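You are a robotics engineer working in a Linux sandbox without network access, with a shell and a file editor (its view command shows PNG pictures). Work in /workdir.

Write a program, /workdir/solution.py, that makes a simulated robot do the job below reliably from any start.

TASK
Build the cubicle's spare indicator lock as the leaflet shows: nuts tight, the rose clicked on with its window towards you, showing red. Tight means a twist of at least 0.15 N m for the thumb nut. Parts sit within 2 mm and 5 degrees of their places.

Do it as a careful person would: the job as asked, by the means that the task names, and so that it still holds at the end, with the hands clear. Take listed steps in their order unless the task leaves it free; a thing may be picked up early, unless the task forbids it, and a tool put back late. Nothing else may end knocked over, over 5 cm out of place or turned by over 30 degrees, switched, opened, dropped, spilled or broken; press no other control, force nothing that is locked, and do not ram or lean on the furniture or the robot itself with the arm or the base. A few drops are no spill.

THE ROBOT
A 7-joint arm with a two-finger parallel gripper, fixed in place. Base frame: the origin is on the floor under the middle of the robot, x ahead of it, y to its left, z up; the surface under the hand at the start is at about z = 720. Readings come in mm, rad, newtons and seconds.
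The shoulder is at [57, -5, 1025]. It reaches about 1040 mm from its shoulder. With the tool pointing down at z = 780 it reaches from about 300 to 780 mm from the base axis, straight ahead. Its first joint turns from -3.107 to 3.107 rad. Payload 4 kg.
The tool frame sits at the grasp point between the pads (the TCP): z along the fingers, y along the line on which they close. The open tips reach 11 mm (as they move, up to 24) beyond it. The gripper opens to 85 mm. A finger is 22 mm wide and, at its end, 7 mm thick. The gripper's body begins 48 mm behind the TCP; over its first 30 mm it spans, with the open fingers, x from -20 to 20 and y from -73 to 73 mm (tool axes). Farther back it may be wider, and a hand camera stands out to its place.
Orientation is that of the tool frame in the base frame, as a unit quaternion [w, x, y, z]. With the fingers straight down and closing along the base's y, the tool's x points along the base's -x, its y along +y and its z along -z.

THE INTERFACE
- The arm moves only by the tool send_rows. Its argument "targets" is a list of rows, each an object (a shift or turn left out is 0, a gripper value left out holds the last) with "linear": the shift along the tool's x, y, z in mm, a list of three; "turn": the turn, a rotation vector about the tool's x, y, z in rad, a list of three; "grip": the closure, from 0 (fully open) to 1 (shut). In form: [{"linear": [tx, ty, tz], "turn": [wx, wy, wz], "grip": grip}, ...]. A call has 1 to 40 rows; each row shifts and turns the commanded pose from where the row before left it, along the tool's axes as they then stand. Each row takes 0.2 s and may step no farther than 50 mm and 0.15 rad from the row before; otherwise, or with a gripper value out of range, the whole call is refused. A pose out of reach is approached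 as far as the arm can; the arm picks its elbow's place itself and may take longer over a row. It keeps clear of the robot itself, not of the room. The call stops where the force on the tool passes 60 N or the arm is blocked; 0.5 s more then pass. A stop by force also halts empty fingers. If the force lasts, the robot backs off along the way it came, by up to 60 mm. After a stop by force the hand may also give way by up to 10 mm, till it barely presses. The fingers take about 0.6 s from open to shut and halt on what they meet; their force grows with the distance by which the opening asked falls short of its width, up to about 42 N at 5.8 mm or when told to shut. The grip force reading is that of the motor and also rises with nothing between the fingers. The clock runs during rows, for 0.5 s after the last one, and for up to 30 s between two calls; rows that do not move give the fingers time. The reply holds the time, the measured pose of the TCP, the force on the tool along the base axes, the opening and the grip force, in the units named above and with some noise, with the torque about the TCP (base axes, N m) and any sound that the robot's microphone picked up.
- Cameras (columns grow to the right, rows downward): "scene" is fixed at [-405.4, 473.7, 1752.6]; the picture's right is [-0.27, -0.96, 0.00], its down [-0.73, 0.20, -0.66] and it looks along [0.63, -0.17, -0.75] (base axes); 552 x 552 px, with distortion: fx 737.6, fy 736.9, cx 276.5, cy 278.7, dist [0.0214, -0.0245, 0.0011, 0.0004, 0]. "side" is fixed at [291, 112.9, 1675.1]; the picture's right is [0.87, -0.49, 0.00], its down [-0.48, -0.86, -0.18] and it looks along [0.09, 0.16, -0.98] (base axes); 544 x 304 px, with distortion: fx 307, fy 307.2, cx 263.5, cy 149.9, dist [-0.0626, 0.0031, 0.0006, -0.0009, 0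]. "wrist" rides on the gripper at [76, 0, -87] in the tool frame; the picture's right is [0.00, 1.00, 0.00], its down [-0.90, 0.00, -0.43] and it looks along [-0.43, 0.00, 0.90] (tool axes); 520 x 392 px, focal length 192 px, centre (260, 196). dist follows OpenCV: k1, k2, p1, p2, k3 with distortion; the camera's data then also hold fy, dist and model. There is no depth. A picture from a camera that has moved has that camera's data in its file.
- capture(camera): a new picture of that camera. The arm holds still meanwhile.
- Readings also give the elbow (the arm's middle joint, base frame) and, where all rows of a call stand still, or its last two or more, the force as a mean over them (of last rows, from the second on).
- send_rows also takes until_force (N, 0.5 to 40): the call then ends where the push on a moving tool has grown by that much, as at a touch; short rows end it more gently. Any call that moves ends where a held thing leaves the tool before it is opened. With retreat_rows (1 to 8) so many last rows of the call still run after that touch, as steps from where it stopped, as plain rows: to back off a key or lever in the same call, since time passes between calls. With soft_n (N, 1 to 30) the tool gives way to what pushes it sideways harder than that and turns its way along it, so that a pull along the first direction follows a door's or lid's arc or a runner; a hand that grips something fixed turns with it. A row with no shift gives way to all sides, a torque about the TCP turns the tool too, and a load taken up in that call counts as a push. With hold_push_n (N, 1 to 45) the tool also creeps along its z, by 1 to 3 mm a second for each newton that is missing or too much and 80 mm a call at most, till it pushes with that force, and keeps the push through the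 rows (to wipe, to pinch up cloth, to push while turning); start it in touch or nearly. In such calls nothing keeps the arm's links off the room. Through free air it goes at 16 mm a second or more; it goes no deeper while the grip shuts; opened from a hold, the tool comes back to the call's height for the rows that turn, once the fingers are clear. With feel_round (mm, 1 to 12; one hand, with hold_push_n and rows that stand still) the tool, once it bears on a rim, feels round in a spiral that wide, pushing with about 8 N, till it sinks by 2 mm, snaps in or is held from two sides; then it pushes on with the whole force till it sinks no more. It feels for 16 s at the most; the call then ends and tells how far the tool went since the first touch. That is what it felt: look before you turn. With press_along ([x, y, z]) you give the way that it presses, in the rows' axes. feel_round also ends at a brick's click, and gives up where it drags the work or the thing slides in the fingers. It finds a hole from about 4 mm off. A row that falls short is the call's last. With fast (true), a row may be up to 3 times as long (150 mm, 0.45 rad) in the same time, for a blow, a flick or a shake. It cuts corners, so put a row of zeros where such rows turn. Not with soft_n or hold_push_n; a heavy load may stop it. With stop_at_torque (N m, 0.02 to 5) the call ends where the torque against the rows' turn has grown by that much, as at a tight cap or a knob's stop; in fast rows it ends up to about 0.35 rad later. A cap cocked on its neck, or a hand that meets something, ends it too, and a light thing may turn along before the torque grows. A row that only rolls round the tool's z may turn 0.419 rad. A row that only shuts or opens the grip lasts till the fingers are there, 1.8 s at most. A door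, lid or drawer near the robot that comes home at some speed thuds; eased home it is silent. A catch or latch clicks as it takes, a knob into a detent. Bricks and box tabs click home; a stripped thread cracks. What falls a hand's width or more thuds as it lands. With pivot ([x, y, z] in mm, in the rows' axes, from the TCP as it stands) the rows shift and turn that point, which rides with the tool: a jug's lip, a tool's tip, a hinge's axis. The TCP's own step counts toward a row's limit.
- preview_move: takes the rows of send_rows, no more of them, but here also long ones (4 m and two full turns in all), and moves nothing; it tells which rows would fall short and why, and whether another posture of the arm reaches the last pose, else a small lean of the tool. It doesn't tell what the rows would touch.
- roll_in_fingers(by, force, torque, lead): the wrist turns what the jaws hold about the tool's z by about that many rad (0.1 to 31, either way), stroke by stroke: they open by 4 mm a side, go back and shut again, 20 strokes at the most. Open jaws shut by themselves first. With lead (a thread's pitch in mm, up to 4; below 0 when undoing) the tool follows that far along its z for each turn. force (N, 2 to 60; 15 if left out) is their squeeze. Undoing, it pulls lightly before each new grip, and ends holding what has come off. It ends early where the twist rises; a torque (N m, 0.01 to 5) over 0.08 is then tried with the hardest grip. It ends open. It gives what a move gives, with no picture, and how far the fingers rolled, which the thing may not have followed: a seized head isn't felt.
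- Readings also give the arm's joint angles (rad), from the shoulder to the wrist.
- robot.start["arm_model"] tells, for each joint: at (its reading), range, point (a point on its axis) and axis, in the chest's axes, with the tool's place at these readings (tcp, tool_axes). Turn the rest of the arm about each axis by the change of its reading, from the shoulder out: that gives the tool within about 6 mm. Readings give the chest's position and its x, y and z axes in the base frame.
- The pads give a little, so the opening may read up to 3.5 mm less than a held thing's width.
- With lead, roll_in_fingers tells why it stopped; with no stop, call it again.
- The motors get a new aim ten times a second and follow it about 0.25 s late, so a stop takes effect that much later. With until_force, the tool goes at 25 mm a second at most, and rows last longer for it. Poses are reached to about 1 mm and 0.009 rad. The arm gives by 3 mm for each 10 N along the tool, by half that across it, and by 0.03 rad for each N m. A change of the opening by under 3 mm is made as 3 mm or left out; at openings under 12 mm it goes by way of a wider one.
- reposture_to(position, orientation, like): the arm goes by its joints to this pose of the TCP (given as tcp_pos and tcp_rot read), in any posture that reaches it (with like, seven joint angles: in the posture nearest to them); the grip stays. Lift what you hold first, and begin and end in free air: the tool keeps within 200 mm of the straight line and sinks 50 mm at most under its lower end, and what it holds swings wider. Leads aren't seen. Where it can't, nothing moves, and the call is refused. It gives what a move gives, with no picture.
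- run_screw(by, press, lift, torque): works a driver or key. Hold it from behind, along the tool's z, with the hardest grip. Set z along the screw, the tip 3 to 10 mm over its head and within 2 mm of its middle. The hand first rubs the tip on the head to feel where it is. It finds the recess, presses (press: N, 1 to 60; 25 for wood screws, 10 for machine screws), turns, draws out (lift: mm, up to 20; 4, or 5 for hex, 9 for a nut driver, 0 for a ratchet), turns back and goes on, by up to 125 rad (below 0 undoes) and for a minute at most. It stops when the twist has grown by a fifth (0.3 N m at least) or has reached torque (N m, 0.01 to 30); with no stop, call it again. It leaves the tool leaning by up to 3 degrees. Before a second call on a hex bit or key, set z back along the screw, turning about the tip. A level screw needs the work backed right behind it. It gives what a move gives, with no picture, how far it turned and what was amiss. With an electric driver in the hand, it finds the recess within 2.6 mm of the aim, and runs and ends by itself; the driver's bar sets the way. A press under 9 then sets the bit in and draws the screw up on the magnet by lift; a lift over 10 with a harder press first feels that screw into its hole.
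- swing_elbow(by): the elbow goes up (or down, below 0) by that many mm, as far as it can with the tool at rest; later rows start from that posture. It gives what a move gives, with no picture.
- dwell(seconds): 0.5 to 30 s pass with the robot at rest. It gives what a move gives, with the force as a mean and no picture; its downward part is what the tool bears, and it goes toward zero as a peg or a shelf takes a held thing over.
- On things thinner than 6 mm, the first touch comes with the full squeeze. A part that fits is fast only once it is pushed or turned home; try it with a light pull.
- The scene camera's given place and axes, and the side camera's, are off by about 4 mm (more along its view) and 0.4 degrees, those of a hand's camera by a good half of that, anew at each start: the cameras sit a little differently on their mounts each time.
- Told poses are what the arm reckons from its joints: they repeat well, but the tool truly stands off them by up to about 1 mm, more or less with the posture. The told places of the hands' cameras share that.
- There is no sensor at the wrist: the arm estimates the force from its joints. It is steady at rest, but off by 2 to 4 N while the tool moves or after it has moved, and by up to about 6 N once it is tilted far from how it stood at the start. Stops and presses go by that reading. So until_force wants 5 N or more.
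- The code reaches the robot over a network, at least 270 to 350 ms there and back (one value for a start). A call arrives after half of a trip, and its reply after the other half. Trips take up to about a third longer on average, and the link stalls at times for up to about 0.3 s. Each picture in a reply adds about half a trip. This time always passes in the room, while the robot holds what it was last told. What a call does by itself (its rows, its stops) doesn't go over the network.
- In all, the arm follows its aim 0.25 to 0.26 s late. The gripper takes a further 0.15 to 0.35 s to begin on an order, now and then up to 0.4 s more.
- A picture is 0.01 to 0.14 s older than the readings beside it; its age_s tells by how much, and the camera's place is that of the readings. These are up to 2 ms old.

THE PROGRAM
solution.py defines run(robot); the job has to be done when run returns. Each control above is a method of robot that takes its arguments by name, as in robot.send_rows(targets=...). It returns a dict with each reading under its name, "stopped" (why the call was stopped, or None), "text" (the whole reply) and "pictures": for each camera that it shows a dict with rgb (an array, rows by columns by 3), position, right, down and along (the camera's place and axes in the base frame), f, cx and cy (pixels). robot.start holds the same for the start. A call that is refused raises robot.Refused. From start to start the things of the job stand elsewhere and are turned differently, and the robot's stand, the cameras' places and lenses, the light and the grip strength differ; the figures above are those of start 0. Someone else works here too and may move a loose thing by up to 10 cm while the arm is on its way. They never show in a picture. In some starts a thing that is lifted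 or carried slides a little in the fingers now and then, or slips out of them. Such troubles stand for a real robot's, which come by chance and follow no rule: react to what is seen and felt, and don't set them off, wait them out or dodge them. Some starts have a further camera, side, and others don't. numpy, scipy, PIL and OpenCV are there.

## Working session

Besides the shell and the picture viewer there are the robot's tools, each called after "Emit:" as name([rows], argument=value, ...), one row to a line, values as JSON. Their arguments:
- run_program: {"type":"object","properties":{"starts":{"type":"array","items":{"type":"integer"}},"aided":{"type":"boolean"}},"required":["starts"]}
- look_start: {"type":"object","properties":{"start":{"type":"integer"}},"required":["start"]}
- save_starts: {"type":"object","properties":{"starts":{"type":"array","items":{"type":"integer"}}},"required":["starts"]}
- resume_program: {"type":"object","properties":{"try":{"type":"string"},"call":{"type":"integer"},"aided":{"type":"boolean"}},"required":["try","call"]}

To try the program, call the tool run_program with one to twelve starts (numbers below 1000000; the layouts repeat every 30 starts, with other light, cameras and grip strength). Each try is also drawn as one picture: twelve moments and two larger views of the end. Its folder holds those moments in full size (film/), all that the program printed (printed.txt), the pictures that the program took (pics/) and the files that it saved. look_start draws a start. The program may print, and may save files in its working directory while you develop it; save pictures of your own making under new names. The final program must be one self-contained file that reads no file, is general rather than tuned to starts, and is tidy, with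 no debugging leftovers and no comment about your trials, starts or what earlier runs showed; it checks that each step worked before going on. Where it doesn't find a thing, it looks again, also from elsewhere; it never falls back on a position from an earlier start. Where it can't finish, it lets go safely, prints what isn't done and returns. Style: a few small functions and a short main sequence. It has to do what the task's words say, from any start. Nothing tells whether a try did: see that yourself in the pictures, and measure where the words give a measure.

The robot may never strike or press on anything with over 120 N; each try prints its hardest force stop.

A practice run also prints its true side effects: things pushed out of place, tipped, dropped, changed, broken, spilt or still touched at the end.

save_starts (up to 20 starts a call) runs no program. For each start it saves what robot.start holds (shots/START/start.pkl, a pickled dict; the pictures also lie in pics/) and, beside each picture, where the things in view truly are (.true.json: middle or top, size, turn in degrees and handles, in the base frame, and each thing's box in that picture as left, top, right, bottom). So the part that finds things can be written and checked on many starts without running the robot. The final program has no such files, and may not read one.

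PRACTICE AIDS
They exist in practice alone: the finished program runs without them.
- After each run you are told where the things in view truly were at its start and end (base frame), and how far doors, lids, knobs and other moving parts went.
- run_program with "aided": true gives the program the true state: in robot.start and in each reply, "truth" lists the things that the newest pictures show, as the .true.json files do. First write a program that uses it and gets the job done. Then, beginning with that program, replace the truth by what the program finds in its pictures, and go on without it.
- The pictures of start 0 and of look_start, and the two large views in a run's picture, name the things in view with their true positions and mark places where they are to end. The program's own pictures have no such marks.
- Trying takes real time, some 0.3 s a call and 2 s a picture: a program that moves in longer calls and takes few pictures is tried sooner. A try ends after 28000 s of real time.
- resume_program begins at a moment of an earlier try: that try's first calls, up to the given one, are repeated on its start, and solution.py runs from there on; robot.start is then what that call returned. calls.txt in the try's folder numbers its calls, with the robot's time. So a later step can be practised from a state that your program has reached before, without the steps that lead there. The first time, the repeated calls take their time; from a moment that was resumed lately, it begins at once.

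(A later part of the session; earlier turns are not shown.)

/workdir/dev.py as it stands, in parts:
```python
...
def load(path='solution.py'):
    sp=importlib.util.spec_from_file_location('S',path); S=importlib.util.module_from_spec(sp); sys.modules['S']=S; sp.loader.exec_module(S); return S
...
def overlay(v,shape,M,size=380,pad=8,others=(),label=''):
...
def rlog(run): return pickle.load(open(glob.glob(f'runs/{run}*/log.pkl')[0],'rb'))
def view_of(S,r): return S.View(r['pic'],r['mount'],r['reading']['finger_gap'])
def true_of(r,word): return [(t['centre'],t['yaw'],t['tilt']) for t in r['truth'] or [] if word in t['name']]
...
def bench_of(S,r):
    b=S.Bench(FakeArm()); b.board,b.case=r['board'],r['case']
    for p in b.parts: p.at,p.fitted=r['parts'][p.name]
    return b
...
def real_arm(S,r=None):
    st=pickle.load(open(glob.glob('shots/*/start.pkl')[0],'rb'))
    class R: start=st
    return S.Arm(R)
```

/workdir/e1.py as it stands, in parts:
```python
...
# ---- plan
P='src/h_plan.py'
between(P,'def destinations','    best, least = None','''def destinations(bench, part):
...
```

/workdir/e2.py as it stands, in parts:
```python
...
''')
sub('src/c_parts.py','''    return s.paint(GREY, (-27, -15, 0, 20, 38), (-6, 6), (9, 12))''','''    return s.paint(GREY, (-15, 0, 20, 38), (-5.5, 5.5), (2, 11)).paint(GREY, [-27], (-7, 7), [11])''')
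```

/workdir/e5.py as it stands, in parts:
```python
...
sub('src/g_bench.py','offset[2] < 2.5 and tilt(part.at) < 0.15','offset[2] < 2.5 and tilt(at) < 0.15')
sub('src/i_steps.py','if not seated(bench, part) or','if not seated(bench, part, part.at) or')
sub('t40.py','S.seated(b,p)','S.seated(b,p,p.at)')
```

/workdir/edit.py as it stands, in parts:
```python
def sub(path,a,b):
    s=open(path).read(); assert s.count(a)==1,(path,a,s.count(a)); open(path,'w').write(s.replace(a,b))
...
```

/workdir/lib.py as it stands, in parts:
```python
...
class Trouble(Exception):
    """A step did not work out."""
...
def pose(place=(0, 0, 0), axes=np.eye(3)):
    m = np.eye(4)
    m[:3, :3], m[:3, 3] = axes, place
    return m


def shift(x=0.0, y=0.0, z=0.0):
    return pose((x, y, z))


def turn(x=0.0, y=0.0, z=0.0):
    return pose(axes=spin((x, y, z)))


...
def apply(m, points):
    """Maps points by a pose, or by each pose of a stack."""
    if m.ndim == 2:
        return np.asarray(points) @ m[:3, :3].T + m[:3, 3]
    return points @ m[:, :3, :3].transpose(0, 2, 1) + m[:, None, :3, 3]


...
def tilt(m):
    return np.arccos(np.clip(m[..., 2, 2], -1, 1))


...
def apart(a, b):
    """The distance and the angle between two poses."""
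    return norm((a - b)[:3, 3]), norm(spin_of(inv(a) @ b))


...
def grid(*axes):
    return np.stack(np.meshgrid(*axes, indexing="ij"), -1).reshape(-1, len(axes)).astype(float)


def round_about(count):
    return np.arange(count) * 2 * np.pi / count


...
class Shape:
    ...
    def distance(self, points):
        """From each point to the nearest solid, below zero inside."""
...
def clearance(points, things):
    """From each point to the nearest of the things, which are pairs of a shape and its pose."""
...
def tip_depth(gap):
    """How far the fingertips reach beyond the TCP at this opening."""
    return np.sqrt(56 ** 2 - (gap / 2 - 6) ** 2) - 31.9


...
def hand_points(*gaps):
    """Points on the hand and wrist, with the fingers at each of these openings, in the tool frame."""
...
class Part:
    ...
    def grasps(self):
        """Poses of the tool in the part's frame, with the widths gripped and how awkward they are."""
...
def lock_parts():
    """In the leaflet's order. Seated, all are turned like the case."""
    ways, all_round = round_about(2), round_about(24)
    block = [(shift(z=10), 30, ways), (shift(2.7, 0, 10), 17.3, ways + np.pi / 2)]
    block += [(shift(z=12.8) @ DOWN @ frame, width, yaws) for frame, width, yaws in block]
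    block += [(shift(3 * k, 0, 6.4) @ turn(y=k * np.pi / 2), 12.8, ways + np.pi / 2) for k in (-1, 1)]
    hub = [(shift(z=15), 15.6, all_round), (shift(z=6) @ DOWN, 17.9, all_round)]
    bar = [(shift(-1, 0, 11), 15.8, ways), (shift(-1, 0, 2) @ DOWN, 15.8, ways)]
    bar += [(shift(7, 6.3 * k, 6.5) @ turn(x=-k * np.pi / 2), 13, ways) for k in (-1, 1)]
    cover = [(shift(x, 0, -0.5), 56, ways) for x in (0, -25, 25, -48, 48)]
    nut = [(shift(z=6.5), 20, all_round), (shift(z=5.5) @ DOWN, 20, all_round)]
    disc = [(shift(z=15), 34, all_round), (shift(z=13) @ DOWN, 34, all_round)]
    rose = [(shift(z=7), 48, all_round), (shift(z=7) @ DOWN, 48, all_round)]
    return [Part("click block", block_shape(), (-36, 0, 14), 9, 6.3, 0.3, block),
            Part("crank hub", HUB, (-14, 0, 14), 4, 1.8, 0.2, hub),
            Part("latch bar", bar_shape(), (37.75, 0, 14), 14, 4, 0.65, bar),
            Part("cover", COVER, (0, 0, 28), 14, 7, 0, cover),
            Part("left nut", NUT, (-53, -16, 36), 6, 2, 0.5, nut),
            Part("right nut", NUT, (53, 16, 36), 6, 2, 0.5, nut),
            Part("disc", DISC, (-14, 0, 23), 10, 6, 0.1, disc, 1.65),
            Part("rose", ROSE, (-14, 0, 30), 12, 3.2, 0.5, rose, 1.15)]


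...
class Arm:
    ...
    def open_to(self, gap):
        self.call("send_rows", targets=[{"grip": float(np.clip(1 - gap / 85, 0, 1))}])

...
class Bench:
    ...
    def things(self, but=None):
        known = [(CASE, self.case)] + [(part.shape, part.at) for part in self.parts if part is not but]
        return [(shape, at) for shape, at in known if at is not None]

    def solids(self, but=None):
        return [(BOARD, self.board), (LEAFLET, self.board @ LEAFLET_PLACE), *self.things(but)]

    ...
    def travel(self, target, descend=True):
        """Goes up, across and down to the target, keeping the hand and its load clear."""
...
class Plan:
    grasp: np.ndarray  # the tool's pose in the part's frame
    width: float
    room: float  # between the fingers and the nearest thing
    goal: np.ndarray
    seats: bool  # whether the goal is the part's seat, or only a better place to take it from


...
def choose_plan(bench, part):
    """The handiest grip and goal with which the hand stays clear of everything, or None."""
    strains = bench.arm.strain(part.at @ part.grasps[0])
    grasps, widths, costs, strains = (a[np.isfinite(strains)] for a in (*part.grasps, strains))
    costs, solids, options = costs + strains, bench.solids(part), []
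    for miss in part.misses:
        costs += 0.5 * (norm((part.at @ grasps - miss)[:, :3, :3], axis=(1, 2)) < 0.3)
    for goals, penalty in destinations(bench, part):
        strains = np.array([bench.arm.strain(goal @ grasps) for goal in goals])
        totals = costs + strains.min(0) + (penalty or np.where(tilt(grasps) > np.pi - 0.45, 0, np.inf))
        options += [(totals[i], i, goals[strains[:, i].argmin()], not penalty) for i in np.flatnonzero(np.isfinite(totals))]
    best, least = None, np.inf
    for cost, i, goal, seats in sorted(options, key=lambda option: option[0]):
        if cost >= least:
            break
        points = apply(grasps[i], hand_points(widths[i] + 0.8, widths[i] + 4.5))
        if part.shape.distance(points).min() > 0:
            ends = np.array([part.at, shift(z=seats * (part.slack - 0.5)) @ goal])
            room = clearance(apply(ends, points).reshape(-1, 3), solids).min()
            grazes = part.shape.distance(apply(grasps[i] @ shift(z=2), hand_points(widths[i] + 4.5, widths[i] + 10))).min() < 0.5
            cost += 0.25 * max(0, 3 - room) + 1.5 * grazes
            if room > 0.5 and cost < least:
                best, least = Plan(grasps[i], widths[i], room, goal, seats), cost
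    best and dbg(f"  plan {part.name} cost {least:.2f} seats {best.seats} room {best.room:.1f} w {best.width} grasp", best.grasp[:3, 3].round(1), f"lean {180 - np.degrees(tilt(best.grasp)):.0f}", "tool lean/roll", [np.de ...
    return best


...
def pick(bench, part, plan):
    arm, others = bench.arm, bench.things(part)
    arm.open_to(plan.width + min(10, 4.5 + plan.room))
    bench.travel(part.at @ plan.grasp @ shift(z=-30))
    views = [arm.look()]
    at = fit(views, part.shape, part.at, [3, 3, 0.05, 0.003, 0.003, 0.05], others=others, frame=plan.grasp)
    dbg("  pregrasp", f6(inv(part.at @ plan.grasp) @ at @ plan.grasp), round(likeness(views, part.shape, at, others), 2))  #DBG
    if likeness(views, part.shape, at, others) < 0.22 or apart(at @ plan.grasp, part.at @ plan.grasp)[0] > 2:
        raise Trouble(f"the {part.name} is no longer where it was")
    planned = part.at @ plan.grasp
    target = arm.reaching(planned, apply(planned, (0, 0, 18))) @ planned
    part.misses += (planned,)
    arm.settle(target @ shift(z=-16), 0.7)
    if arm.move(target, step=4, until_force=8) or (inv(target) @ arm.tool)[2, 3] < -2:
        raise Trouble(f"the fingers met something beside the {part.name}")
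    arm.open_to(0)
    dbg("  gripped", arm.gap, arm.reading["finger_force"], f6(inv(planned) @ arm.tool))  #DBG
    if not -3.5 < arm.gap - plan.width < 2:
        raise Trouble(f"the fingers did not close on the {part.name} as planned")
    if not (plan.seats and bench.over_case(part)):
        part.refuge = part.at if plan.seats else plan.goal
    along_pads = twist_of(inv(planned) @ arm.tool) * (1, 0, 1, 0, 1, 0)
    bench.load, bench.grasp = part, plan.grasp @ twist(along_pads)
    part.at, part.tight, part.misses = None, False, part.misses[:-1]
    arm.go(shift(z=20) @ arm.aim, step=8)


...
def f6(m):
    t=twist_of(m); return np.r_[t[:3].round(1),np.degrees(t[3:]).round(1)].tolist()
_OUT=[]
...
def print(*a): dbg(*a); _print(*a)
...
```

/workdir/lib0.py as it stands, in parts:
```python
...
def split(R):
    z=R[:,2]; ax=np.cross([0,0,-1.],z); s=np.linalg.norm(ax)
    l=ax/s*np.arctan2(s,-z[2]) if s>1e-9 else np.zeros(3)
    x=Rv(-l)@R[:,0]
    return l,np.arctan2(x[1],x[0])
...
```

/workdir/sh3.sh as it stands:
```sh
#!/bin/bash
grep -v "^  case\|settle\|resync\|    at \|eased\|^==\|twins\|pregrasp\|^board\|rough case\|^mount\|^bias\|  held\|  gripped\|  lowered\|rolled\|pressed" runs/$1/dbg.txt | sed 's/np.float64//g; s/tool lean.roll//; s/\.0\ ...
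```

```bash
cd /workdir && cat calls.py; grep -n "" runs/025_start141/dbg.txt | sed -n '/held thing/,$p' | cut -c1-200 | head -70; cat runs/025_start141/printed.txt | tail
```

```text
import pickle,sys,glob,numpy as np
np.set_printoptions(precision=2,suppress=True,linewidth=220)
C=pickle.load(open(glob.glob(f'runs/{sys.argv[1]}*/calls.pkl')[0],'rb'))
a,b=map(int,sys.argv[2:4])
for n,k,kw,rows,r in C:
    if a<=n<=b: print(n,k,kw,rows,'t',r['time'],r['tcp_pos'],'F',r['force'],'gap',r['finger_gap'],'J',np.array(r['joint angles']),(r['stopped'] or '')[:150],r.get('fingers rolled',''))
64:   !call 111 send_rows 321.6 [507.0, 472.6, 819.0] 0.0 stopped in row 11: the held thing left the tool []
65:Trouble: the move ended early: stopped in row 11: the held thing left the tool; the commanded pose is now the measured one.
66:== ['latch bar'] t 325.3 call 113
67:  case 8 [-0.5, -0.3, 0.0, -0.0, -0.0, -0.0] 0.38 0.29
68:  case 3 [0.4, 0.3, -0.0, 0.0, -0.0, 0.1] 0.45 0.34
69:board [525.2, 406.8, 728.5, -0.0, 0.0, -44.9] [0.5, -1.1, -0.0, -0.0, -0.0, -0.3] 0.39 case [-0.1, 50.2, 0.0, 0.0, 0.0, 0.2]
70:  find latch bar 1 0.11 [-83.5, 31.4, -1.3, 0.2, 0.1, -99.1]
71:  find latch bar 2 0.44 [-83.6, 31.6, 11.3, 2.3, 1.2, 77.6]
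72:  case 3 [-0.1, 0.2, -0.1, 0.0, 0.0, -0.1] 0.45 0.43
73:  sits latch bar [1.1, 0.2, -5.3, 0.3, -0.6, -0.8] 0.07 0.06
74:  examine latch bar 0.42 [-83.0, 31.2, 11.0, 0.0, -0.3, 77.4]
75:  twins 0.42 [np.float64(0.22), np.float64(0.18), np.float64(0.23), np.float64(0.22), np.float64(0.19), np.float64(0.17), np.float64(0.41)]
76:  plan latch bar cost 0.78 seats True room 0.9 w 15.8 grasp [-9.   0.  30.1] lean 0 tool lean/roll [[0.0, -16.0], [0.0, -84.0]]
77:  pregrasp [-0.6, -0.1, 0.0, 0.0, 0.1, -0.1] 0.53
78:    settle [ 0.01  0.58 -0.24]
79:Trouble: the fingers met something beside the latch bar.
80:== ['latch bar'] t 447.4 call 150
81:  case 3 [-0.1, 0.1, -0.3, -0.0, 0.1, -0.1] 0.4 0.34
82:  sits latch bar [-1.2, 1.4, 6.5, -0.6, 1.5, 3.6] 0.06 0.06
83:  examine latch bar 0.47 [-82.8, 31.6, 11.3, -0.4, -0.7, 77.5]
84:  twins 0.47 [np.float64(0.24), np.float64(0.21), np.float64(0.27), np.float64(0.27), np.float64(0.2), np.float64(0.19), np.float64(0.47)]
85:  plan latch bar cost 1.09 seats True room 0.6 w 15.8 grasp [-9.   0.  30.1] lean 0 tool lean/roll [[0.0, 164.0], [0.0, 96.0]]
86:  pregrasp [-0.1, 0.4, -0.0, 0.0, -0.0, -0.1] 0.43
87:    settle [-0.69  0.63 -0.49]
88:    settle [ 0.21 -0.07  0.61]
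89:Trouble: the fingers met something beside the latch bar.
90:== ['latch bar'] t 502.0 call 166
91:  case 3 [0.0, 0.2, 0.0, 0.0, 0.0, 0.1] 0.4 0.39
92:  sits latch bar [-0.1, -0.3, -6.7, 0.4, -0.4, -0.9] 0.05 0.05
93:  examine latch bar 0.43 [-83.1, 31.6, 11.4, 0.5, -0.8, 77.5]
94:  twins 0.43 [np.float64(0.21), np.float64(0.21), np.float64(0.29), np.float64(0.29), np.float64(0.17), np.float64(0.2), np.float64(0.43)]
95:  plan latch bar cost 1.29 seats True room 0.8 w 15.8 grasp [-9.   0.  30.1] lean 0 tool lean/roll [[0.0, -16.0], [0.0, -84.0]]
96:  pregrasp [-0.4, 0.1, 0.0, -0.0, 0.0, -0.0] 0.38
97:    settle [ 0.09 -0.01  0.45]
98:Trouble: the fingers met something beside the latch bar.
99:== ['latch bar'] t 544.5 call 180
100:  case 3 [-0.1, -0.3, -0.1, -0.0, 0.1, -0.1] 0.43 0.36
101:  sits latch bar [-0.8, 0.8, -7.9, -0.3, 4.1, 2.1] 0.06 0.06
102:  examine latch bar 0.5 [-82.9, 31.5, 11.5, 0.2, -0.5, 77.4]
103:  twins 0.5 [np.float64(0.26), np.float64(0.2), np.float64(0.29), np.float64(0.28), np.float64(0.22), np.float64(0.2), np.float64(0.5)]
104:  plan latch bar cost 1.60 seats True room 0.5 w 15.8 grasp [-9.   0.  30.1] lean 0 tool lean/roll [[0.0, 164.0], [0.0, 96.0]]
105:  pregrasp [0.2, 0.2, -0.0, 0.0, -0.0, -0.3] 0.35
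106:    settle [-0.49  0.95  0.95]
107:    settle [ 0.21 -0.45 -0.25]
108:Trouble: the fingers met something beside the latch bar.
109:== ['latch bar'] t 598.4 call 196
110:  case 3 [0.1, 0.1, -0.0, 0.0, 0.1, 0.1] 0.42 0.41
111:  sits latch bar [0.7, 0.9, -7.2, 0.1, -1.1, 2.3] 0.05 0.05
112:  examine latch bar 0.42 [-82.8, 31.8, 11.4, -0.1, -0.5, 77.2]
113:  twins 0.42 [np.float64(0.22), np.float64(0.21), np.float64(0.28), np.float64(0.28), np.float64(0.18), np.float64(0.19), np.float64(0.42)]
114:  plan latch bar cost 1.83 seats True room 0.6 w 15.8 grasp [-9.   0.  30.1] lean 0 tool lean/roll [[0.0, -17.0], [0.0, -84.0]]
115:  pregrasp [-0.3, -0.1, -0.0, 0.0, -0.0, -0.4] 0.39
116:    settle [-0.44  0.16  0.21]
117:Trouble: the fingers met something beside the latch bar.
118:Not fitted: latch bar, cover, left nut, right nut, disc, rose.
Trouble: the move ended early: stopped in row 11: the held thing left the tool; the commanded pose is now the measured one.
Trouble: the fingers met something beside the latch bar.
Trouble: the fingers met something beside the latch bar.
Trouble: the fingers met something beside the latch bar.
Trouble: the fingers met something beside the latch bar.
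Trouble: the fingers met something beside the latch bar.
Not fitted: latch bar, cover, left nut, right nut, disc, rose.
real 1372 cpu 313 pics 67
```

```bash
cd /workdir && cat > t53.py <<'EOF'
from dev import *
S=load('lib.py')
L=rlog('025_start141')
picks=[r for r in L if 'pick' in r['tag']]
print([(r['n'],r['tag'][:3]) for r in picks])
r=picks[3]
b=bench_of(S,r); v=view_of(S,r)
bar=b.parts[2]
print(f6(S.inv(b.case)@bar.at))
print(true_of(r,'bar'),true_of(r,'case'))
ims=[overlay(v,bar.shape,bar.at,size=700,pad=60)]
ex=[r for r in L if 'examine' in r['tag'] and r['n']<picks[3]['n']][-3:]
for e in ex: ims.append(overlay(view_of(S,e),bar.shape,bar.at,size=500,pad=40))
cv2.imwrite('v/a.png',grid(ims,2))
C=pickle.load(open('runs/025_start141/calls.pkl','rb'))
for c in C:
    if r['n']-3<c[0]<r['n']+14: print(c[0],c[1],c[2],c[3],{k:c[4][k] for k in ('tcp_pos','force','finger_gap','stopped')})
EOF
export OMP_NUM_THREADS=1 OPENBLAS_NUM_THREADS=1; python t53.py; cat crops.py | head -20
```

```text
[(42, ['look', 'pick', 'handle']), (73, ['look', 'pick', 'handle']), (106, ['look', 'pick', 'handle']), (146, ['look', 'pick', 'handle']), (161, ['look', 'pick', 'handle']), (176, ['look', 'pick', 'handle']), (191, ['look', 'pick', 'handle']), (206, ['look', 'pick', 'handle'])]
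[-82.83, -18.9, 10.98, 0.0, -0.0, 77.27]
[([490.0, 487.0, 747.0], 32.0, 0)] [([562.0, 442.0, 750.0], -45.0, 0)]
144 send_rows {} 1 {'tcp_pos': [489.2, 487.0, 798.2], 'force': [-1.0, -0.1, 0.4], 'finger_gap': 21.6, 'stopped': None}
145 send_rows {} 17 {'tcp_pos': [481.9, 482.0, 799.3], 'force': [1.2, -0.2, -2.4], 'finger_gap': 21.3, 'stopped': None}
147 send_rows {} 1 {'tcp_pos': [482.2, 481.7, 785.8], 'force': [2.6, -0.7, -0.3], 'finger_gap': 21.3, 'stopped': None}
148 send_rows {'until_force': 8} 5 {'tcp_pos': [482.0, 482.3, 775.0], 'force': [0.3, -1.1, 0.7], 'finger_gap': 21.6, 'stopped': "stopped in row 5: the force on the tool changed by as much as was asked; the commanded pose now lies on the row's line, as far along as the tool got"}
149 send_rows {} 1 {'tcp_pos': [481.5, 482.4, 774.9], 'force': [-0.5, 1.6, -2.1], 'finger_gap': 26.5, 'stopped': None}
150 send_rows {} 4 {'tcp_pos': [482.4, 481.6, 800.1], 'force': [1.4, -1.5, -0.4], 'finger_gap': 26.5, 'stopped': None}
151 send_rows {} 1 {'tcp_pos': [482.4, 481.7, 799.6], 'force': [1.5, -1.4, -0.3], 'finger_gap': 84.8, 'stopped': None}
152 send_rows {} 7 {'tcp_pos': [490.0, 487.0, 797.1], 'force': [-2.1, -0.4, -0.6], 'finger_gap': 84.8, 'stopped': None}
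154 send_rows {} 13 {'tcp_pos': [489.2, 486.7, 798.1], 'force': [1.5, -0.5, -0.2], 'finger_gap': 85.3, 'stopped': None}
156 send_rows {} 13 {'tcp_pos': [489.4, 487.4, 797.7], 'force': [-0.5, -1.0, -1.5], 'finger_gap': 85.3, 'stopped': None}
158 send_rows {} 1 {'tcp_pos': [489.6, 487.1, 797.4], 'force': [0.3, 0.2, -1.1], 'finger_gap': 20.8, 'stopped': None}
159 send_rows {} 40 {'tcp_pos': [483.0, 482.0, 807.9], 'force': [-0.5, 0.3, -2.5], 'finger_gap': 20.8, 'stopped': None}
import pickle, sys, numpy as np, cv2
def virt(p,P,half,n=300,gain=None):
    """virtual camera looking at P, z up"""
    c=p['position']; d=P-c; D=np.linalg.norm(d); d/=D
    r=np.cross(d,[0,0,1.]); 
    if np.linalg.norm(r)<0.3: r=p['right']-d*(d@p['right'])
    r/=np.linalg.norm(r); dn=np.cross(d,r)
    hx,hy=half if isinstance(half,tuple) else (half,half)
    s,t=np.meshgrid(np.linspace(-hx,hx,n),np.linspace(-hy,hy,int(n*hy/hx)))
    Q=P-c+s[...,None]*r+t[...,None]*dn
    z=Q@p['along']; x=p['cx']+p['f']*(Q@p['right'])/z; y=p['cy']+p['f']*(Q@p['down'])/z
    im=cv2.remap(p['rgb'],(x-.5).astype(np.float32),(y-.5).astype(np.float32),cv2.INTER_CUBIC)
    im=(255*(im/max(60,np.percentile(im,99.5))).clip(0,1)**0.7).astype(np.uint8)
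    return im[...,::-1]
def grid(ims,cols):
    h=max(i.shape[0] for i in ims); w=max(i.shape[1] for i in ims)
    M=np.zeros(((len(ims)+cols-1)//cols*h,cols*w,3),np.uint8)
    for k,im in enumerate(ims): M[k//cols*h:k//cols*h+im.shape[0],k%cols*w:k%cols*w+im.shape[1]]=im
    return M
if __name__=='__main__':
```

View /workdir/v/a.png

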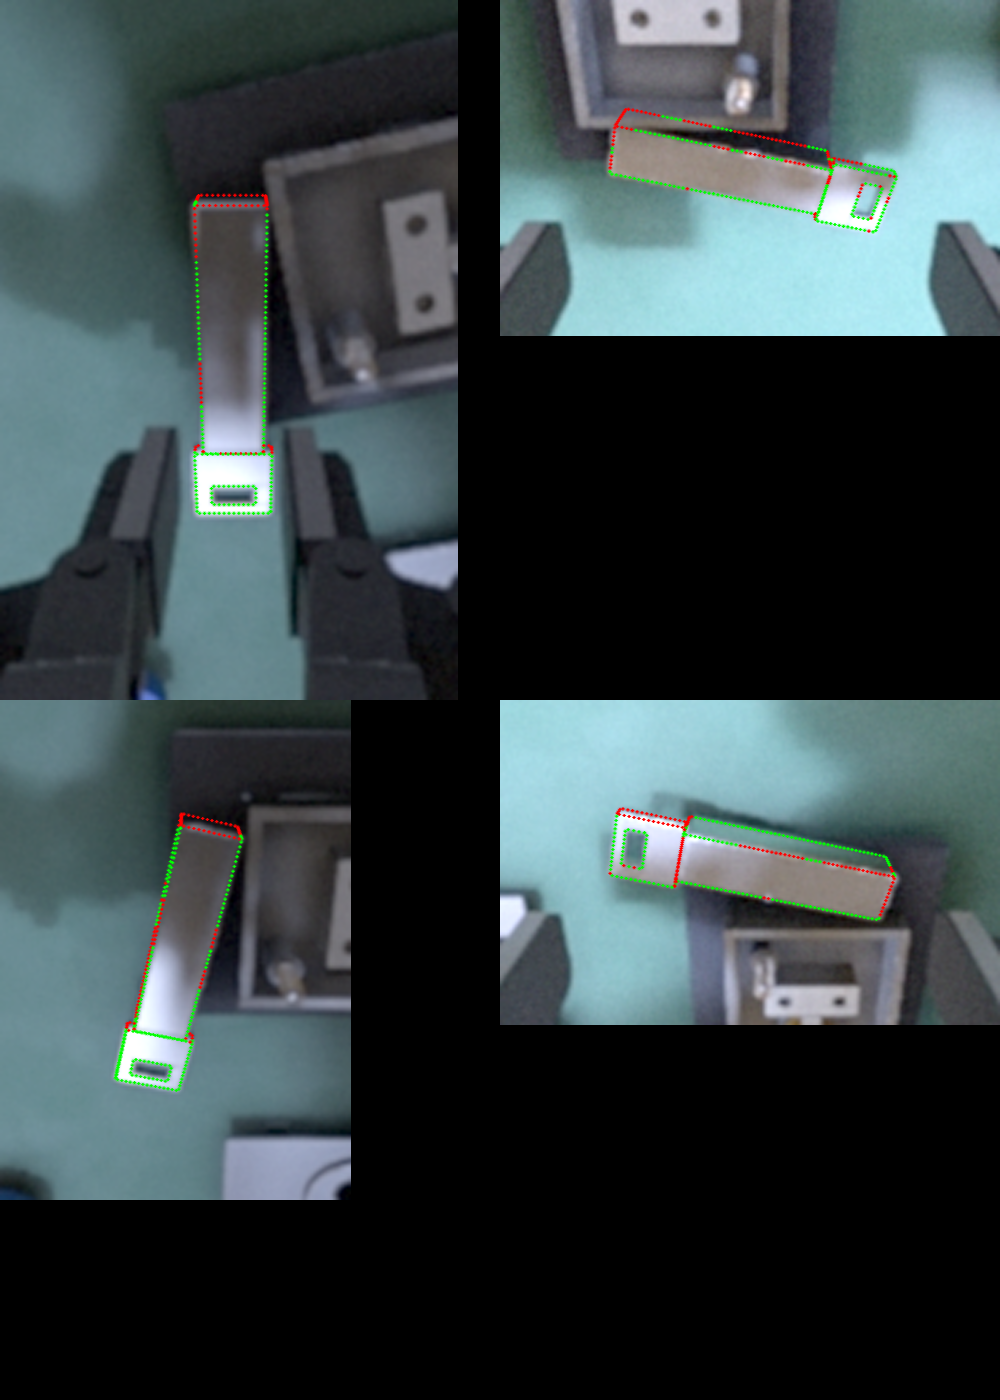

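```bash
cd /workdir && python calls.py 025_start141 144 215 | grep -A1 -B1 until_force | cut -c1-220
```

```text
147 send_rows {} 1 t 442.1 [482.2, 481.7, 785.8] F [2.6, -0.7, -0.3] gap 21.3 J [ 0.74  1.05 -0.27  1.01  0.26  1.11 -0.43]  
148 send_rows {'until_force': 8} 5 t 444.2 [482.0, 482.3, 775.0] F [0.3, -1.1, 0.7] gap 21.6 J [ 0.74  1.07 -0.26  1.01  0.26  1.09 -0.43] stopped in row 5: the force on the tool changed by as much as was asked; the comm
149 send_rows {} 1 t 445.7 [481.5, 482.4, 774.9] F [-0.5, 1.6, -2.1] gap 26.5 J [ 0.74  1.07 -0.26  1.01  0.26  1.09 -0.43]  
--
163 send_rows {} 4 t 496.7 [482.1, 482.8, 785.1] F [0.1, 0.7, 0.5] gap 20.8 J [ 0.54  1.19 -0.85  0.99  0.83  1.26  2.44]  
164 send_rows {'until_force': 8} 5 t 499.0 [482.1, 483.0, 775.2] F [1.1, 0.3, -1.6] gap 20.8 J [ 0.55  1.2  -0.84  1.    0.83  1.24  2.44] stopped in row 5: the force on the tool changed by as much as was asked; the comm
165 send_rows {} 1 t 500.3 [481.3, 483.5, 775.1] F [0.0, 0.7, -0.9] gap 25.7 J [ 0.55  1.2  -0.85  1.    0.83  1.24  2.44]  
--
177 send_rows {} 1 t 539.4 [482.1, 482.6, 785.4] F [0.7, -0.8, -0.9] gap 21.3 J [ 0.74  1.05 -0.25  1.    0.23  1.11 -0.41]  
178 send_rows {'until_force': 8} 4 t 541.2 [482.0, 482.8, 775.5] F [2.3, -0.4, -0.4] gap 21.3 J [ 0.75  1.07 -0.24  1.01  0.23  1.09 -0.41] stopped in row 4: the force on the tool changed by as much as was asked; the com
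179 send_rows {} 1 t 542.8 [481.6, 483.3, 775.3] F [0.2, 1.5, -2.3] gap 25.9 J [ 0.75  1.07 -0.25  1.01  0.23  1.09 -0.41]  
--
193 send_rows {} 4 t 593.0 [482.0, 483.2, 786.2] F [0.4, -1.2, -2.7] gap 20.5 J [ 0.55  1.19 -0.84  0.98  0.82  1.27  2.45]  
194 send_rows {'until_force': 8} 5 t 595.1 [482.4, 483.3, 775.0] F [0.2, -1.4, 1.3] gap 20.5 J [ 0.55  1.2  -0.83  0.99  0.82  1.25  2.44] stopped in row 5: the force on the tool changed by as much as was asked; the comm
195 send_rows {} 1 t 596.7 [481.6, 483.9, 775.0] F [-0.1, 1.0, -2.0] gap 25.1 J [ 0.55  1.2  -0.84  0.99  0.82  1.25  2.44]  
--
207 send_rows {} 1 t 634.6 [483.0, 482.7, 786.0] F [0.5, 0.2, -0.4] gap 21.3 J [ 0.75  1.05 -0.23  1.    0.22  1.1  -0.41]  
208 send_rows {'until_force': 8} 5 t 636.8 [482.6, 483.0, 775.2] F [0.8, 0.4, -0.5] gap 21.3 J [ 0.75  1.07 -0.23  1.01  0.22  1.09 -0.41] stopped in row 5: the force on the tool changed by as much as was asked; the comm
209 send_rows {} 1 t 638.2 [482.2, 483.3, 775.0] F [0.5, 0.7, 0.0] gap 25.9 J [ 0.75  1.07 -0.23  1.01  0.22  1.09 -0.41]  
```

```bash
cd /workdir && cat > t54.py <<'EOF'
"""at each stop of a pick's descent: nearest solid points in the finger frame"""
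from dev import *
from scipy.spatial.transform import Rotation
S=load('lib.py')
for f in sorted(glob.glob('runs/02[1-5]_start*/calls.pkl')):
    if 'met something' not in open(f.replace('calls.pkl','dbg.txt')).read(): continue
    C=pickle.load(open(f,'rb')); L=pickle.load(open(f.replace('calls','log'),'rb'))
    for n,k,kw,rows,r in C:
        if kw.get('until_force')==8 and r['stopped']:
            rec=[x for x in L if x['n']<n][-1]
            b=bench_of(S,rec); v=view_of(S,rec)
            w,x,y,z=r['tcp_rot']; off=v.tool[:3,3]-rec['reading']['tcp_pos']
            tool=S.pose(r['tcp_pos']+off,Rotation.from_quat([x,y,z,w]).as_matrix()); gap=r['finger_gap']
            hp=S.hand_points(round(gap,1)); out=[]
            for name,(sh,at) in [('board',(S.BOARD,b.board)),('case',(S.CASE,b.case))]+[(p.name,(p.shape,p.at)) for p in b.parts if p.at is not None]:
                c=S.clearance(S.apply(tool,hp),[(sh,at)])
                if c.min()<4:
                    q=hp[c.argmin()]; out.append(f"{name} {c.min():.1f} at x{q[0]:.0f} thick{abs(q[1])-gap/2:.1f} up{S.tip_depth(gap)-q[2]:.0f}")
            print(f.split('/')[1],n,'gap',gap,'lean',round(180-np.degrees(S.tilt(tool))),r['force'],out)
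EOF
python t54.py; ./sh3.sh 025_start156 160| grep -B3 -A3 "met some" ; ./sh3.sh 025_start176 160| grep -B3 -A3 "met some"
```

```text
025_start141 148 gap 21.6 lean 0 [0.3, -1.1, 0.7] ['case 0.5 at x11 thick6.8 up0', 'latch bar 1.9 at x-11 thick0.0 up0']
025_start141 164 gap 20.8 lean 0 [1.1, 0.3, -1.6] ['case 0.6 at x-11 thick6.8 up0', 'latch bar 2.1 at x11 thick0.0 up0']
025_start141 178 gap 21.3 lean 0 [2.3, -0.4, -0.4] ['case 0.9 at x11 thick6.8 up3', 'latch bar 1.7 at x-11 thick0.0 up0']
025_start141 194 gap 20.5 lean 0 [0.2, -1.4, 1.3] ['case 0.6 at x-11 thick6.8 up0', 'latch bar 2.2 at x-11 thick0.0 up0']
025_start141 208 gap 21.3 lean 0 [0.8, 0.4, -0.5] ['case 0.5 at x11 thick6.8 up3', 'latch bar 2.2 at x-11 thick0.0 up0']
025_start156 78 gap 24.4 lean 4 [0.5, 0.2, 2.5] ['crank hub 0.7 at x11 thick6.8 up0']
025_start156 92 gap 24.8 lean 5 [1.2, 0.0, 1.9] ['crank hub 0.7 at x-11 thick0.0 up0']
025_start176 74 gap 23.6 lean 6 [-0.9, 0.4, 2.1] ['crank hub 0.2 at x11 thick0.0 up0']
  sits click block [0.2 -0.5 0 -0.5 -0.5 -0.2] 0.64 0.64
  examine crank hub 0.44 [5.3 -145.6 0.3 95 18.3 -0.9]
  plan crank hub cost 13.56 seats False room 4.7 w 15.6 grasp [-5.9 22.1 17. ] lean 95  [[4 10] [4 -12]]
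Trouble: the fingers met something beside the crank hub.
  examine crank hub 0.5 [5.6 -145.1 0.6 95.5 18.1 -0.5]
  plan crank hub cost 13.93 seats False room 4.6 w 15.6 grasp [-5.9 22.1 17. ] lean 95  [[4 -170] [4 -130]]
Trouble: the fingers met something beside the crank hub.
  examine crank hub 0.5 [5.3 -145.4 0.6 95.4 19.8 0.7]
  plan crank hub cost 14.07 seats False room 4.6 w 15.6 grasp [-5.9 22.1 17. ] lean 95  [[4 12] [4 -10]]
  examine crank hub 0.46 [-188.6 -5.8 9.4 93.8 22.1 -2.8]
  sits click block [-0.2 0.1 0.3 -0.1 0.1 0.4] 0.56 0.56
  examine crank hub 0.41 [-151.2 -149.2 0.9 95.5 25.3 7.3]
  plan crank hub cost 13.60 seats False room 3.9 w 15.6 grasp [-5.9 22.1 17. ] lean 95  [[6 19] [6 17]]
Trouble: the fingers met something beside the crank hub.
  examine crank hub 0.38 [-151.1 -148.7 1.1 95.4 25.3 4.8]
  plan crank hub cost 13.81 seats False room 4.4 w 15.6 grasp [-5.9 22.1 17. ] lean 95  [[5 -163] [5 -103]]
  examine crank hub 0.42 [-171.8 -39.5 9.5 74.6 70.3 53.7]
```

```bash
cd /workdir && cp lib.py lib_025.py && python - <<'EOF'
from edit import *
sub('src/h_plan.py','''    room: float  # between the fingers and the nearest thing
''','')
sub('src/h_plan.py','''            room = clearance(apply(ends, points).reshape(-1, 3), solids).min()
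            grazes = part.shape.distance(apply(grasps[i] @ shift(z=2), hand_points(widths[i] + 4.5, widths[i] + 10))).min() < 0.5
            cost += 0.25 * max(0, 3 - room) + 1.5 * grazes
            if room > 0.5 and cost < least:
                best, least = Plan(grasps[i], widths[i], room, goal, seats), cost
''','''            rooms = clearance(apply(ends, points).reshape(-1, 3), solids).reshape(2, -1).min(1)
            beside = part.shape.distance(apply(grasps[i] @ shift(z=2), hand_points(widths[i] + 4.5))).min()
            cost += 0.25 * max(0, 3 - rooms.min()) + len(part.misses) * max(0, 2.5 - rooms[0]) + max(0, 2 - beside)
            if rooms.min() > 0.5 and cost < least:
                best, least = Plan(grasps[i], widths[i], goal, seats), cost
                best.room, best.beside = rooms, beside  #DBG
''')
sub('src/h_plan.py','room {best.room:.1f} w','room {best.room.round(1)} {best.beside:.1f} w')
sub('src/i_steps.py','''    arm, others = bench.arm, bench.things(part)
    arm.open_to(plan.width + min(10, 4.5 + plan.room))
    bench.travel(part.at @ plan.grasp @ shift(z=-30))
''','''    arm, others, planned = bench.arm, bench.things(part), part.at @ plan.grasp
    gaps = plan.width + np.array([3.5, 4.5, 6, 8, 10])
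    arm.open_to(max(gaps, key=lambda gap: clearance(apply(planned, hand_points(gap)), bench.solids()).min() + 0.1 * gap))
    bench.travel(planned @ shift(z=-30))
''')
sub('src/i_steps.py','''apart(at @ plan.grasp, part.at @ plan.grasp)[0] > 2:
        raise Trouble(f"the {part.name} is no longer where it was")
    planned = part.at @ plan.grasp
''','''apart(at @ plan.grasp, planned)[0] > 2:
        raise Trouble(f"the {part.name} is no longer where it was")
''')
sub('src/i_steps.py','part.at, part.tight, part.misses = None, False, part.misses[:-1]','part.at, part.tight, part.misses = None, False, ()')
sub('src/c_parts.py','''for k in (-1, 1)]
    cover = [''','''for k in (-1, 1)]
    bar += [(shift(-31, 0, 13), 20, ways), (shift(22, 0, 11), 15.8, ways)]
    cover = [''')
EOF
./mk.sh lib.py tail.py
cat > t55.py <<'EOF'
"""old and new planner on logged states"""
from dev import *
import time
O=load('lib_025.py'); S=load('lib.py')
for f in sorted(glob.glob(f'runs/{sys.argv[1]}*/log.pkl')):
    L=pickle.load(open(f,'rb')); last=None
    for k,r in enumerate(L):
        if 'pick' not in r['tag']: continue
        out=[]
        # which part: nearest to the tool
        for M in O,S:
            b=bench_of(M,r); b.arm=real_arm(M); v=view_of(M,r)
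            p=min([p for p in b.parts if p.at is not None and not p.fitted],key=lambda p:np.linalg.norm((M.apply(p.at,p.shape.middle)-M.apply(v.tool,(0,0,50)))[:2]))
            M._OUT.clear(); t=time.time(); pl=M.choose_plan(b,p)
            out.append((pl,M._OUT[0] if pl else 'NONE',time.time()-t))
        pl=out[1][0]
        if pl:
            planned=p.at@pl.grasp; gaps=pl.width+np.array([3.5,4.5,6,8,10]); cl=[S.clearance(S.apply(planned,S.hand_points(g)),b.solids()).min() for g in gaps]
            e=np.argmax(cl+0.1*gaps); op=f"open +{gaps[e]-pl.width:.1f} clear {cl[e]:.1f}"
        same=pl and out[0][0] and np.allclose(out[0][0].grasp,pl.grasp)
        if same: print(f.split('/')[1],p.name,'same',op,f"{out[1][2]:.1f}s")
        else: print(f.split('/')[1],'\n    ',out[0][1][:150],'\n    ',out[1][1][:150],op)
EOF
export OMP_NUM_THREADS=1 OPENBLAS_NUM_THREADS=1; python t55.py 025_start141 & python t55.py 025_start156 > o1.txt; wait; cat o1.txt
```

```text
025_start141 click block same open +10.0 clear 3.3 1.4s
025_start141 
       plan crank hub cost 0.00 seats True room 4.6 w 15.6 grasp [ 0.   0.  34.1] lean 0 tool lean/roll [[0.0, -41.0], [0.0, 92.0]] 
       plan crank hub cost 0.04 seats True room [12.6  4.7] 2.2 w 15.6 grasp [ 0.   0.  36.1] lean 0 tool lean/roll [[0.0, -41.0], [0.0, 92.0]] open +10.0 clear 4.9
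025_start141 latch bar same open +10.0 clear 5.1 0.6s
025_start141 latch bar same open +3.5 clear 1.3 2.6s
025_start141 latch bar same open +3.5 clear 1.1 2.9s
025_start141 latch bar same open +3.5 clear 1.3 2.6s
025_start141 latch bar same open +3.5 clear 1.0 3.6s
025_start141 latch bar same open +3.5 clear 1.1 2.9s
025_start156 click block same open +10.0 clear 5.1 1.4s
025_start156 
       plan crank hub cost 13.56 seats False room 4.7 w 15.6 grasp [-5.9 22.1 17. ] lean 95 tool lean/roll [[4.0, 10.0], [4.0, -12.0]] 
       plan crank hub cost 14.38 seats False room [4.7 5.1] -0.2 w 15.6 grasp [-6.  22.4 21. ] lean 95 tool lean/roll [[4.0, 10.0], [4.0, -12.0]] open +10.0 clear 0.8
025_start156 
       plan crank hub cost 13.57 seats False room 4.6 w 15.6 grasp [-5.9 22.1 17. ] lean 95 tool lean/roll [[4.0, 10.0], [4.0, -12.0]] 
       plan crank hub cost 14.38 seats False room [4.5 4.7] -0.2 w 15.6 grasp [-6.  22.4 21. ] lean 95 tool lean/roll [[4.0, 10.0], [4.0, -12.0]] open +10.0 clear 0.8
025_start156 
       plan crank hub cost 13.57 seats False room 4.6 w 15.6 grasp [-5.9 22.1 17. ] lean 95 tool lean/roll [[4.0, 12.0], [4.0, -10.0]] 
       plan crank hub cost 14.38 seats False room [4.5 4.7] -0.2 w 15.6 grasp [-6.  22.4 21. ] lean 95 tool lean/roll [[4.0, 12.0], [4.0, -10.0]] open +10.0 clear 0.8
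025_start156 
       plan crank hub cost 5.74 seats False room 2.2 w 15.6 grasp [-5.5 20.4 24.9] lean 50 tool lean/roll [[44.0, -6.0], [39.0, 56.0]] 
       plan crank hub cost 7.19 seats False room [1.8 2.3] 0.8 w 15.6 grasp [-5.  18.7 28.1] lean 41 tool lean/roll [[53.0, -6.0], [41.0, 57.0]] open +10.0 clear 1.7
025_start156 
       plan crank hub cost 0.00 seats True room 4.9 w 15.6 grasp [ 0.   0.  34.1] lean 0 tool lean/roll [[0.0, -47.0], [0.0, -92.0]] 
       plan crank hub cost 0.04 seats True room [12.1  4.9] 2.2 w 15.6 grasp [ 0.   0.  36.1] lean 0 tool lean/roll [[0.0, -47.0], [0.0, -92.0]] open +10.0 clear 4.9
025_start156 latch bar same open +10.0 clear 5.1 0.6s
025_start156 cover same open +10.0 clear 5.0 0.6s
025_start156 left nut same open +10.0 clear 3.6 0.9s
025_start156 right nut same open +10.0 clear 3.6 0.9s
025_start156 disc same open +10.0 clear 5.0 0.8s
025_start156 rose same open +10.0 clear 5.0 0.9s
```

```bash
cd /workdir && python - <<'EOF'
from edit import *
sub('src/h_plan.py',' + max(0, 2 - beside)',' + 1.5 * max(0, 1.1 - beside)')
EOF
./mk.sh lib.py tail.py
export OMP_NUM_THREADS=1 OPENBLAS_NUM_THREADS=1; (python t55.py 025_start15 > o1.txt &  python t55.py 025_start1[67] > o2.txt; wait); cat o1.txt o2.txt | cut -c1-175 | grep -v "same open +10"
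cat > t56.py <<'EOF'
from dev import *
S=load('lib.py')
L=rlog('025_start141'); r=[r for r in L if 'pick' in r['tag']][3]
b=bench_of(S,r); b.arm=real_arm(S); p=b.parts[2]
for k in range(4):
    S._OUT.clear(); pl=S.choose_plan(b,p); print(S._OUT[0]); p.misses+=(p.at@pl.grasp,)
EOF
python t56.py
```

```text
025_start154 crank hub same open +3.5 clear 1.3 5.8s
025_start154 disc same open +8.0 clear 2.8 5.8s
025_start156 
       plan crank hub cost 13.56 seats False room 4.7 w 15.6 grasp [-5.9 22.1 17. ] lean 95 tool lean/roll [[4.0, 10.0], [4.0, -12.0]] 
       plan crank hub cost 14.12 seats False room [4.7 5.1] -0.2 w 15.6 grasp [-6.  22.4 21. ] lean 95 tool lean/roll [[4.0, 10.0], [4.0, -12.0]] open +10.0 clear 0.8
025_start156 
       plan crank hub cost 13.57 seats False room 4.6 w 15.6 grasp [-5.9 22.1 17. ] lean 95 tool lean/roll [[4.0, 10.0], [4.0, -12.0]] 
       plan crank hub cost 14.08 seats False room [1.3 1.5] 0.4 w 17.9 grasp [-10.9  18.9   0.1] lean 100 tool lean/roll [[19.0, 6.0], [19.0, -14.0]] open +10.0 clear 0.7
025_start156 
       plan crank hub cost 13.57 seats False room 4.6 w 15.6 grasp [-5.9 22.1 17. ] lean 95 tool lean/roll [[4.0, 12.0], [4.0, -10.0]] 
       plan crank hub cost 14.05 seats False room [1.3 1.6] 0.4 w 17.9 grasp [-10.9  18.9   0.1] lean 100 tool lean/roll [[19.0, 8.0], [19.0, -13.0]] open +10.0 clear 0.8
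025_start156 
       plan crank hub cost 5.74 seats False room 2.2 w 15.6 grasp [-5.5 20.4 24.9] lean 50 tool lean/roll [[44.0, -6.0], [39.0, 56.0]] 
       plan crank hub cost 6.43 seats False room [1.8 2.3] 0.8 w 15.6 grasp [-5.  18.7 28.1] lean 41 tool lean/roll [[53.0, -6.0], [41.0, 57.0]] open +10.0 clear 1.7
025_start170 crank hub same open +6.0 clear 2.8 0.9s
025_start176 
       plan crank hub cost 13.60 seats False room 3.9 w 15.6 grasp [-5.9 22.1 17. ] lean 95 tool lean/roll [[6.0, 19.0], [6.0, 17.0]] 
       plan crank hub cost 14.05 seats False room [1.4 1.6] 0.4 w 17.9 grasp [-10.9  18.9   0.1] lean 100 tool lean/roll [[20.0, 15.0], [20.0, 13.0]] open +8.0 clear 1.0
025_start176 
       plan crank hub cost 13.58 seats False room 4.4 w 15.6 grasp [-5.9 22.1 17. ] lean 95 tool lean/roll [[5.0, 17.0], [5.0, 16.0]] 
       plan crank hub cost 13.87 seats False room [2.2 2. ] 0.4 w 17.9 grasp [-10.9  18.9   0.1] lean 100 tool lean/roll [[18.0, 13.0], [18.0, 12.0]] open +10.0 clear 1.5
025_start176 
       plan crank hub cost 5.93 seats False room 0.6 w 15.6 grasp [-5.5 20.4 24.9] lean 50 tool lean/roll [[48.0, 82.0], [50.0, 84.0]] 
       plan crank hub cost 6.73 seats False room [2.  3.3] 1.1 w 15.6 grasp [-4.9 18.1 29.9] lean 32 tool lean/roll [[66.0, 84.0], [32.0, 84.0]] open +10.0 clear 1.7
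025_start176 left nut same open +8.0 clear 3.4 0.9s
  plan latch bar cost 0.78 seats True room [0.9 2.5] 2.1 w 15.8 grasp [-9.   0.  30.1] lean 0 tool lean/roll [[0.0, -16.0], [0.0, -84.0]]
  plan latch bar cost 2.24 seats True room [9. 6.] 2.2 w 20.0 grasp [-31.   0.  32.] lean 0 tool lean/roll [[0.0, 163.0], [0.0, 94.0]]
  plan latch bar cost 2.45 seats True room [6.3 5.5] 2.2 w 20.0 grasp [-26.1   0.   31.3] lean 15 tool lean/roll [[15.0, -17.0], [15.0, -85.0]]
  plan latch bar cost 2.45 seats True room [10.8  5.6] 2.2 w 20.0 grasp [-35.9   0.   31.3] lean 15 tool lean/roll [[15.0, -17.0], [15.0, -86.0]]
```

```bash
cd /workdir && python - <<'EOF'
from edit import *
sub('src/h_plan.py',' + 1.5 * max(0, 1.1 - beside)',' + 1.5 * (beside < 0.5)')
sub('src/h_plan.py','hand_points(widths[i] + 4.5))).min()','hand_points(widths[i] + 4.5, widths[i] + 10))).min()')
EOF
./mk.sh lib.py tail.py
cat > t57.py <<'EOF'
from dev import *
S=load('lib.py')
for run in '025_start156','025_start176':
  L=rlog(run); r=[r for r in L if 'pick' in r['tag']][1]
  b=bench_of(S,r); b.arm=real_arm(S); p=b.parts[1]
  for ends in 0,1:
    if ends:
        p.holds=p.holds+[(S.shift(z=9.6)@S.turn(z=a)@S.turn(y=np.pi/2)@S.shift(z=1),18.4,S.round_about(2)+np.pi/2) for a in (np.pi/2,-np.pi/2)]
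        del p.__dict__['grasps']
    p.misses=()
    for k in range(3):
        S._OUT.clear(); pl=S.choose_plan(b,p); print(S._OUT[0]); p.misses+=(p.at@pl.grasp,)
EOF
export OMP_NUM_THREADS=1 OPENBLAS_NUM_THREADS=1; python t57.py
```

```text
  plan crank hub cost 13.56 seats False room [4.7 5.2] -0.6 w 15.6 grasp [-5.9 22.1 17. ] lean 95 tool lean/roll [[4.0, 10.0], [4.0, -12.0]]
  plan crank hub cost 13.92 seats False room [4.7 5.2] -0.6 w 15.6 grasp [-5.9 22.1 17. ] lean 95 tool lean/roll [[4.0, -170.0], [4.0, -130.0]]
  plan crank hub cost 14.06 seats False room [4.7 5.2] -0.6 w 15.6 grasp [-5.9 22.1 17. ] lean 95 tool lean/roll [[4.0, 10.0], [4.0, -12.0]]
  plan crank hub cost 11.51 seats False room [2.9 4.1] 2.2 w 18.4 grasp [-8.  22.   9.6] lean 90 tool lean/roll [[13.0, 100.0], [13.0, 79.0]]
  plan crank hub cost 11.51 seats False room [2.9 4.1] 2.2 w 18.4 grasp [-8.  22.   9.6] lean 90 tool lean/roll [[13.0, -80.0], [13.0, -101.0]]
  plan crank hub cost 11.66 seats False room [2.8 3.5] 2.2 w 18.4 grasp [-13.2  19.2   9.6] lean 90 tool lean/roll [[8.0, 98.0], [8.0, 78.0]]
  plan crank hub cost 13.60 seats False room [4.  3.9] -0.6 w 15.6 grasp [-5.9 22.1 17. ] lean 95 tool lean/roll [[6.0, 19.0], [6.0, 17.0]]
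  plan crank hub cost 13.80 seats False room [4.  3.9] -0.6 w 15.6 grasp [-5.9 22.1 17. ] lean 95 tool lean/roll [[6.0, -161.0], [6.0, -102.0]]
  plan crank hub cost 14.10 seats False room [4.  3.9] -0.6 w 15.6 grasp [-5.9 22.1 17. ] lean 95 tool lean/roll [[6.0, 19.0], [6.0, 17.0]]
  plan crank hub cost 11.27 seats False room [3.5 3.6] 2.2 w 18.4 grasp [-2.9 21.8  9.6] lean 90 tool lean/roll [[9.0, 110.0], [9.0, 108.0]]
  plan crank hub cost 11.27 seats False room [3.5 3.6] 2.2 w 18.4 grasp [-2.9 21.8  9.6] lean 90 tool lean/roll [[9.0, -70.0], [9.0, -72.0]]
  plan crank hub cost 11.74 seats False room [3.  3.2] 2.2 w 18.4 grasp [-5.  22.9  9.6] lean 90 tool lean/roll [[20.0, -69.0], [20.0, -71.0]]
```

```bash
cd /workdir && python - <<'EOF'
from edit import *
sub('src/c_parts.py','''    bar = [(shift(-1, 0, 11)''','''    hub += [(shift(0, k, 9.5) @ turn(x=-k * np.pi / 2), 18.8, ways) for k in (-1, 1)]
    bar = [(shift(-1, 0, 11)''')
EOF
./mk.sh lib.py tail.py; cp lib.py solution.py; sed -i 's/for ends in 0,1/for ends in 0,/' t57.py; export OMP_NUM_THREADS=1 OPENBLAS_NUM_THREADS=1; python t57.py; (python t55.py 025_start15[024] > o1.txt &  python t55.py 025_start170 > o2.txt; wait); cat o1.txt o2.txt | cut -c1-175 | grep -v "same open +10"; rm -rf src_026; cp -r src src_026; df -h . | tail -1
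```

```text
  plan crank hub cost 12.09 seats False room [2.6 4.1] 2.6 w 18.8 grasp [-8.  22.   9.5] lean 90 tool lean/roll [[13.0, 100.0], [13.0, 79.0]]
  plan crank hub cost 12.09 seats False room [2.6 4.1] 2.5 w 18.8 grasp [-8.  22.   9.5] lean 90 tool lean/roll [[13.0, -80.0], [13.0, -101.0]]
  plan crank hub cost 12.23 seats False room [2.5 3.5] 2.6 w 18.8 grasp [-13.2  19.2   9.5] lean 90 tool lean/roll [[8.0, 98.0], [8.0, 78.0]]
  plan crank hub cost 11.77 seats False room [3.3 3.6] 2.6 w 18.8 grasp [-2.9 21.8  9.5] lean 90 tool lean/roll [[9.0, 110.0], [9.0, 108.0]]
  plan crank hub cost 11.77 seats False room [3.3 3.6] 2.5 w 18.8 grasp [-2.9 21.8  9.5] lean 90 tool lean/roll [[9.0, -70.0], [9.0, -72.0]]
  plan crank hub cost 12.24 seats False room [3.  3.2] 2.5 w 18.8 grasp [-5.  22.9  9.5] lean 90 tool lean/roll [[20.0, -69.0], [20.0, -71.0]]
025_start154 
       plan crank hub cost 12.99 seats False room 0.6 w 15.6 grasp [-11.5  19.9  19. ] lean 95 tool lean/roll [[19.0, 1.0], [19.0, 83.0]] 
       plan crank hub cost 11.75 seats False room [4.6 4. ] 2.6 w 18.8 grasp [-2.9 21.8  9.5] lean 90 tool lean/roll [[8.0, -88.0], [8.0, -4.0]] open +10.0 clear 4.6
025_start154 disc same open +8.0 clear 2.8 5.5s
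025_start170 crank hub same open +6.0 clear 2.8 0.9s
/dev/vda        252G   10G   72G  13% /
```

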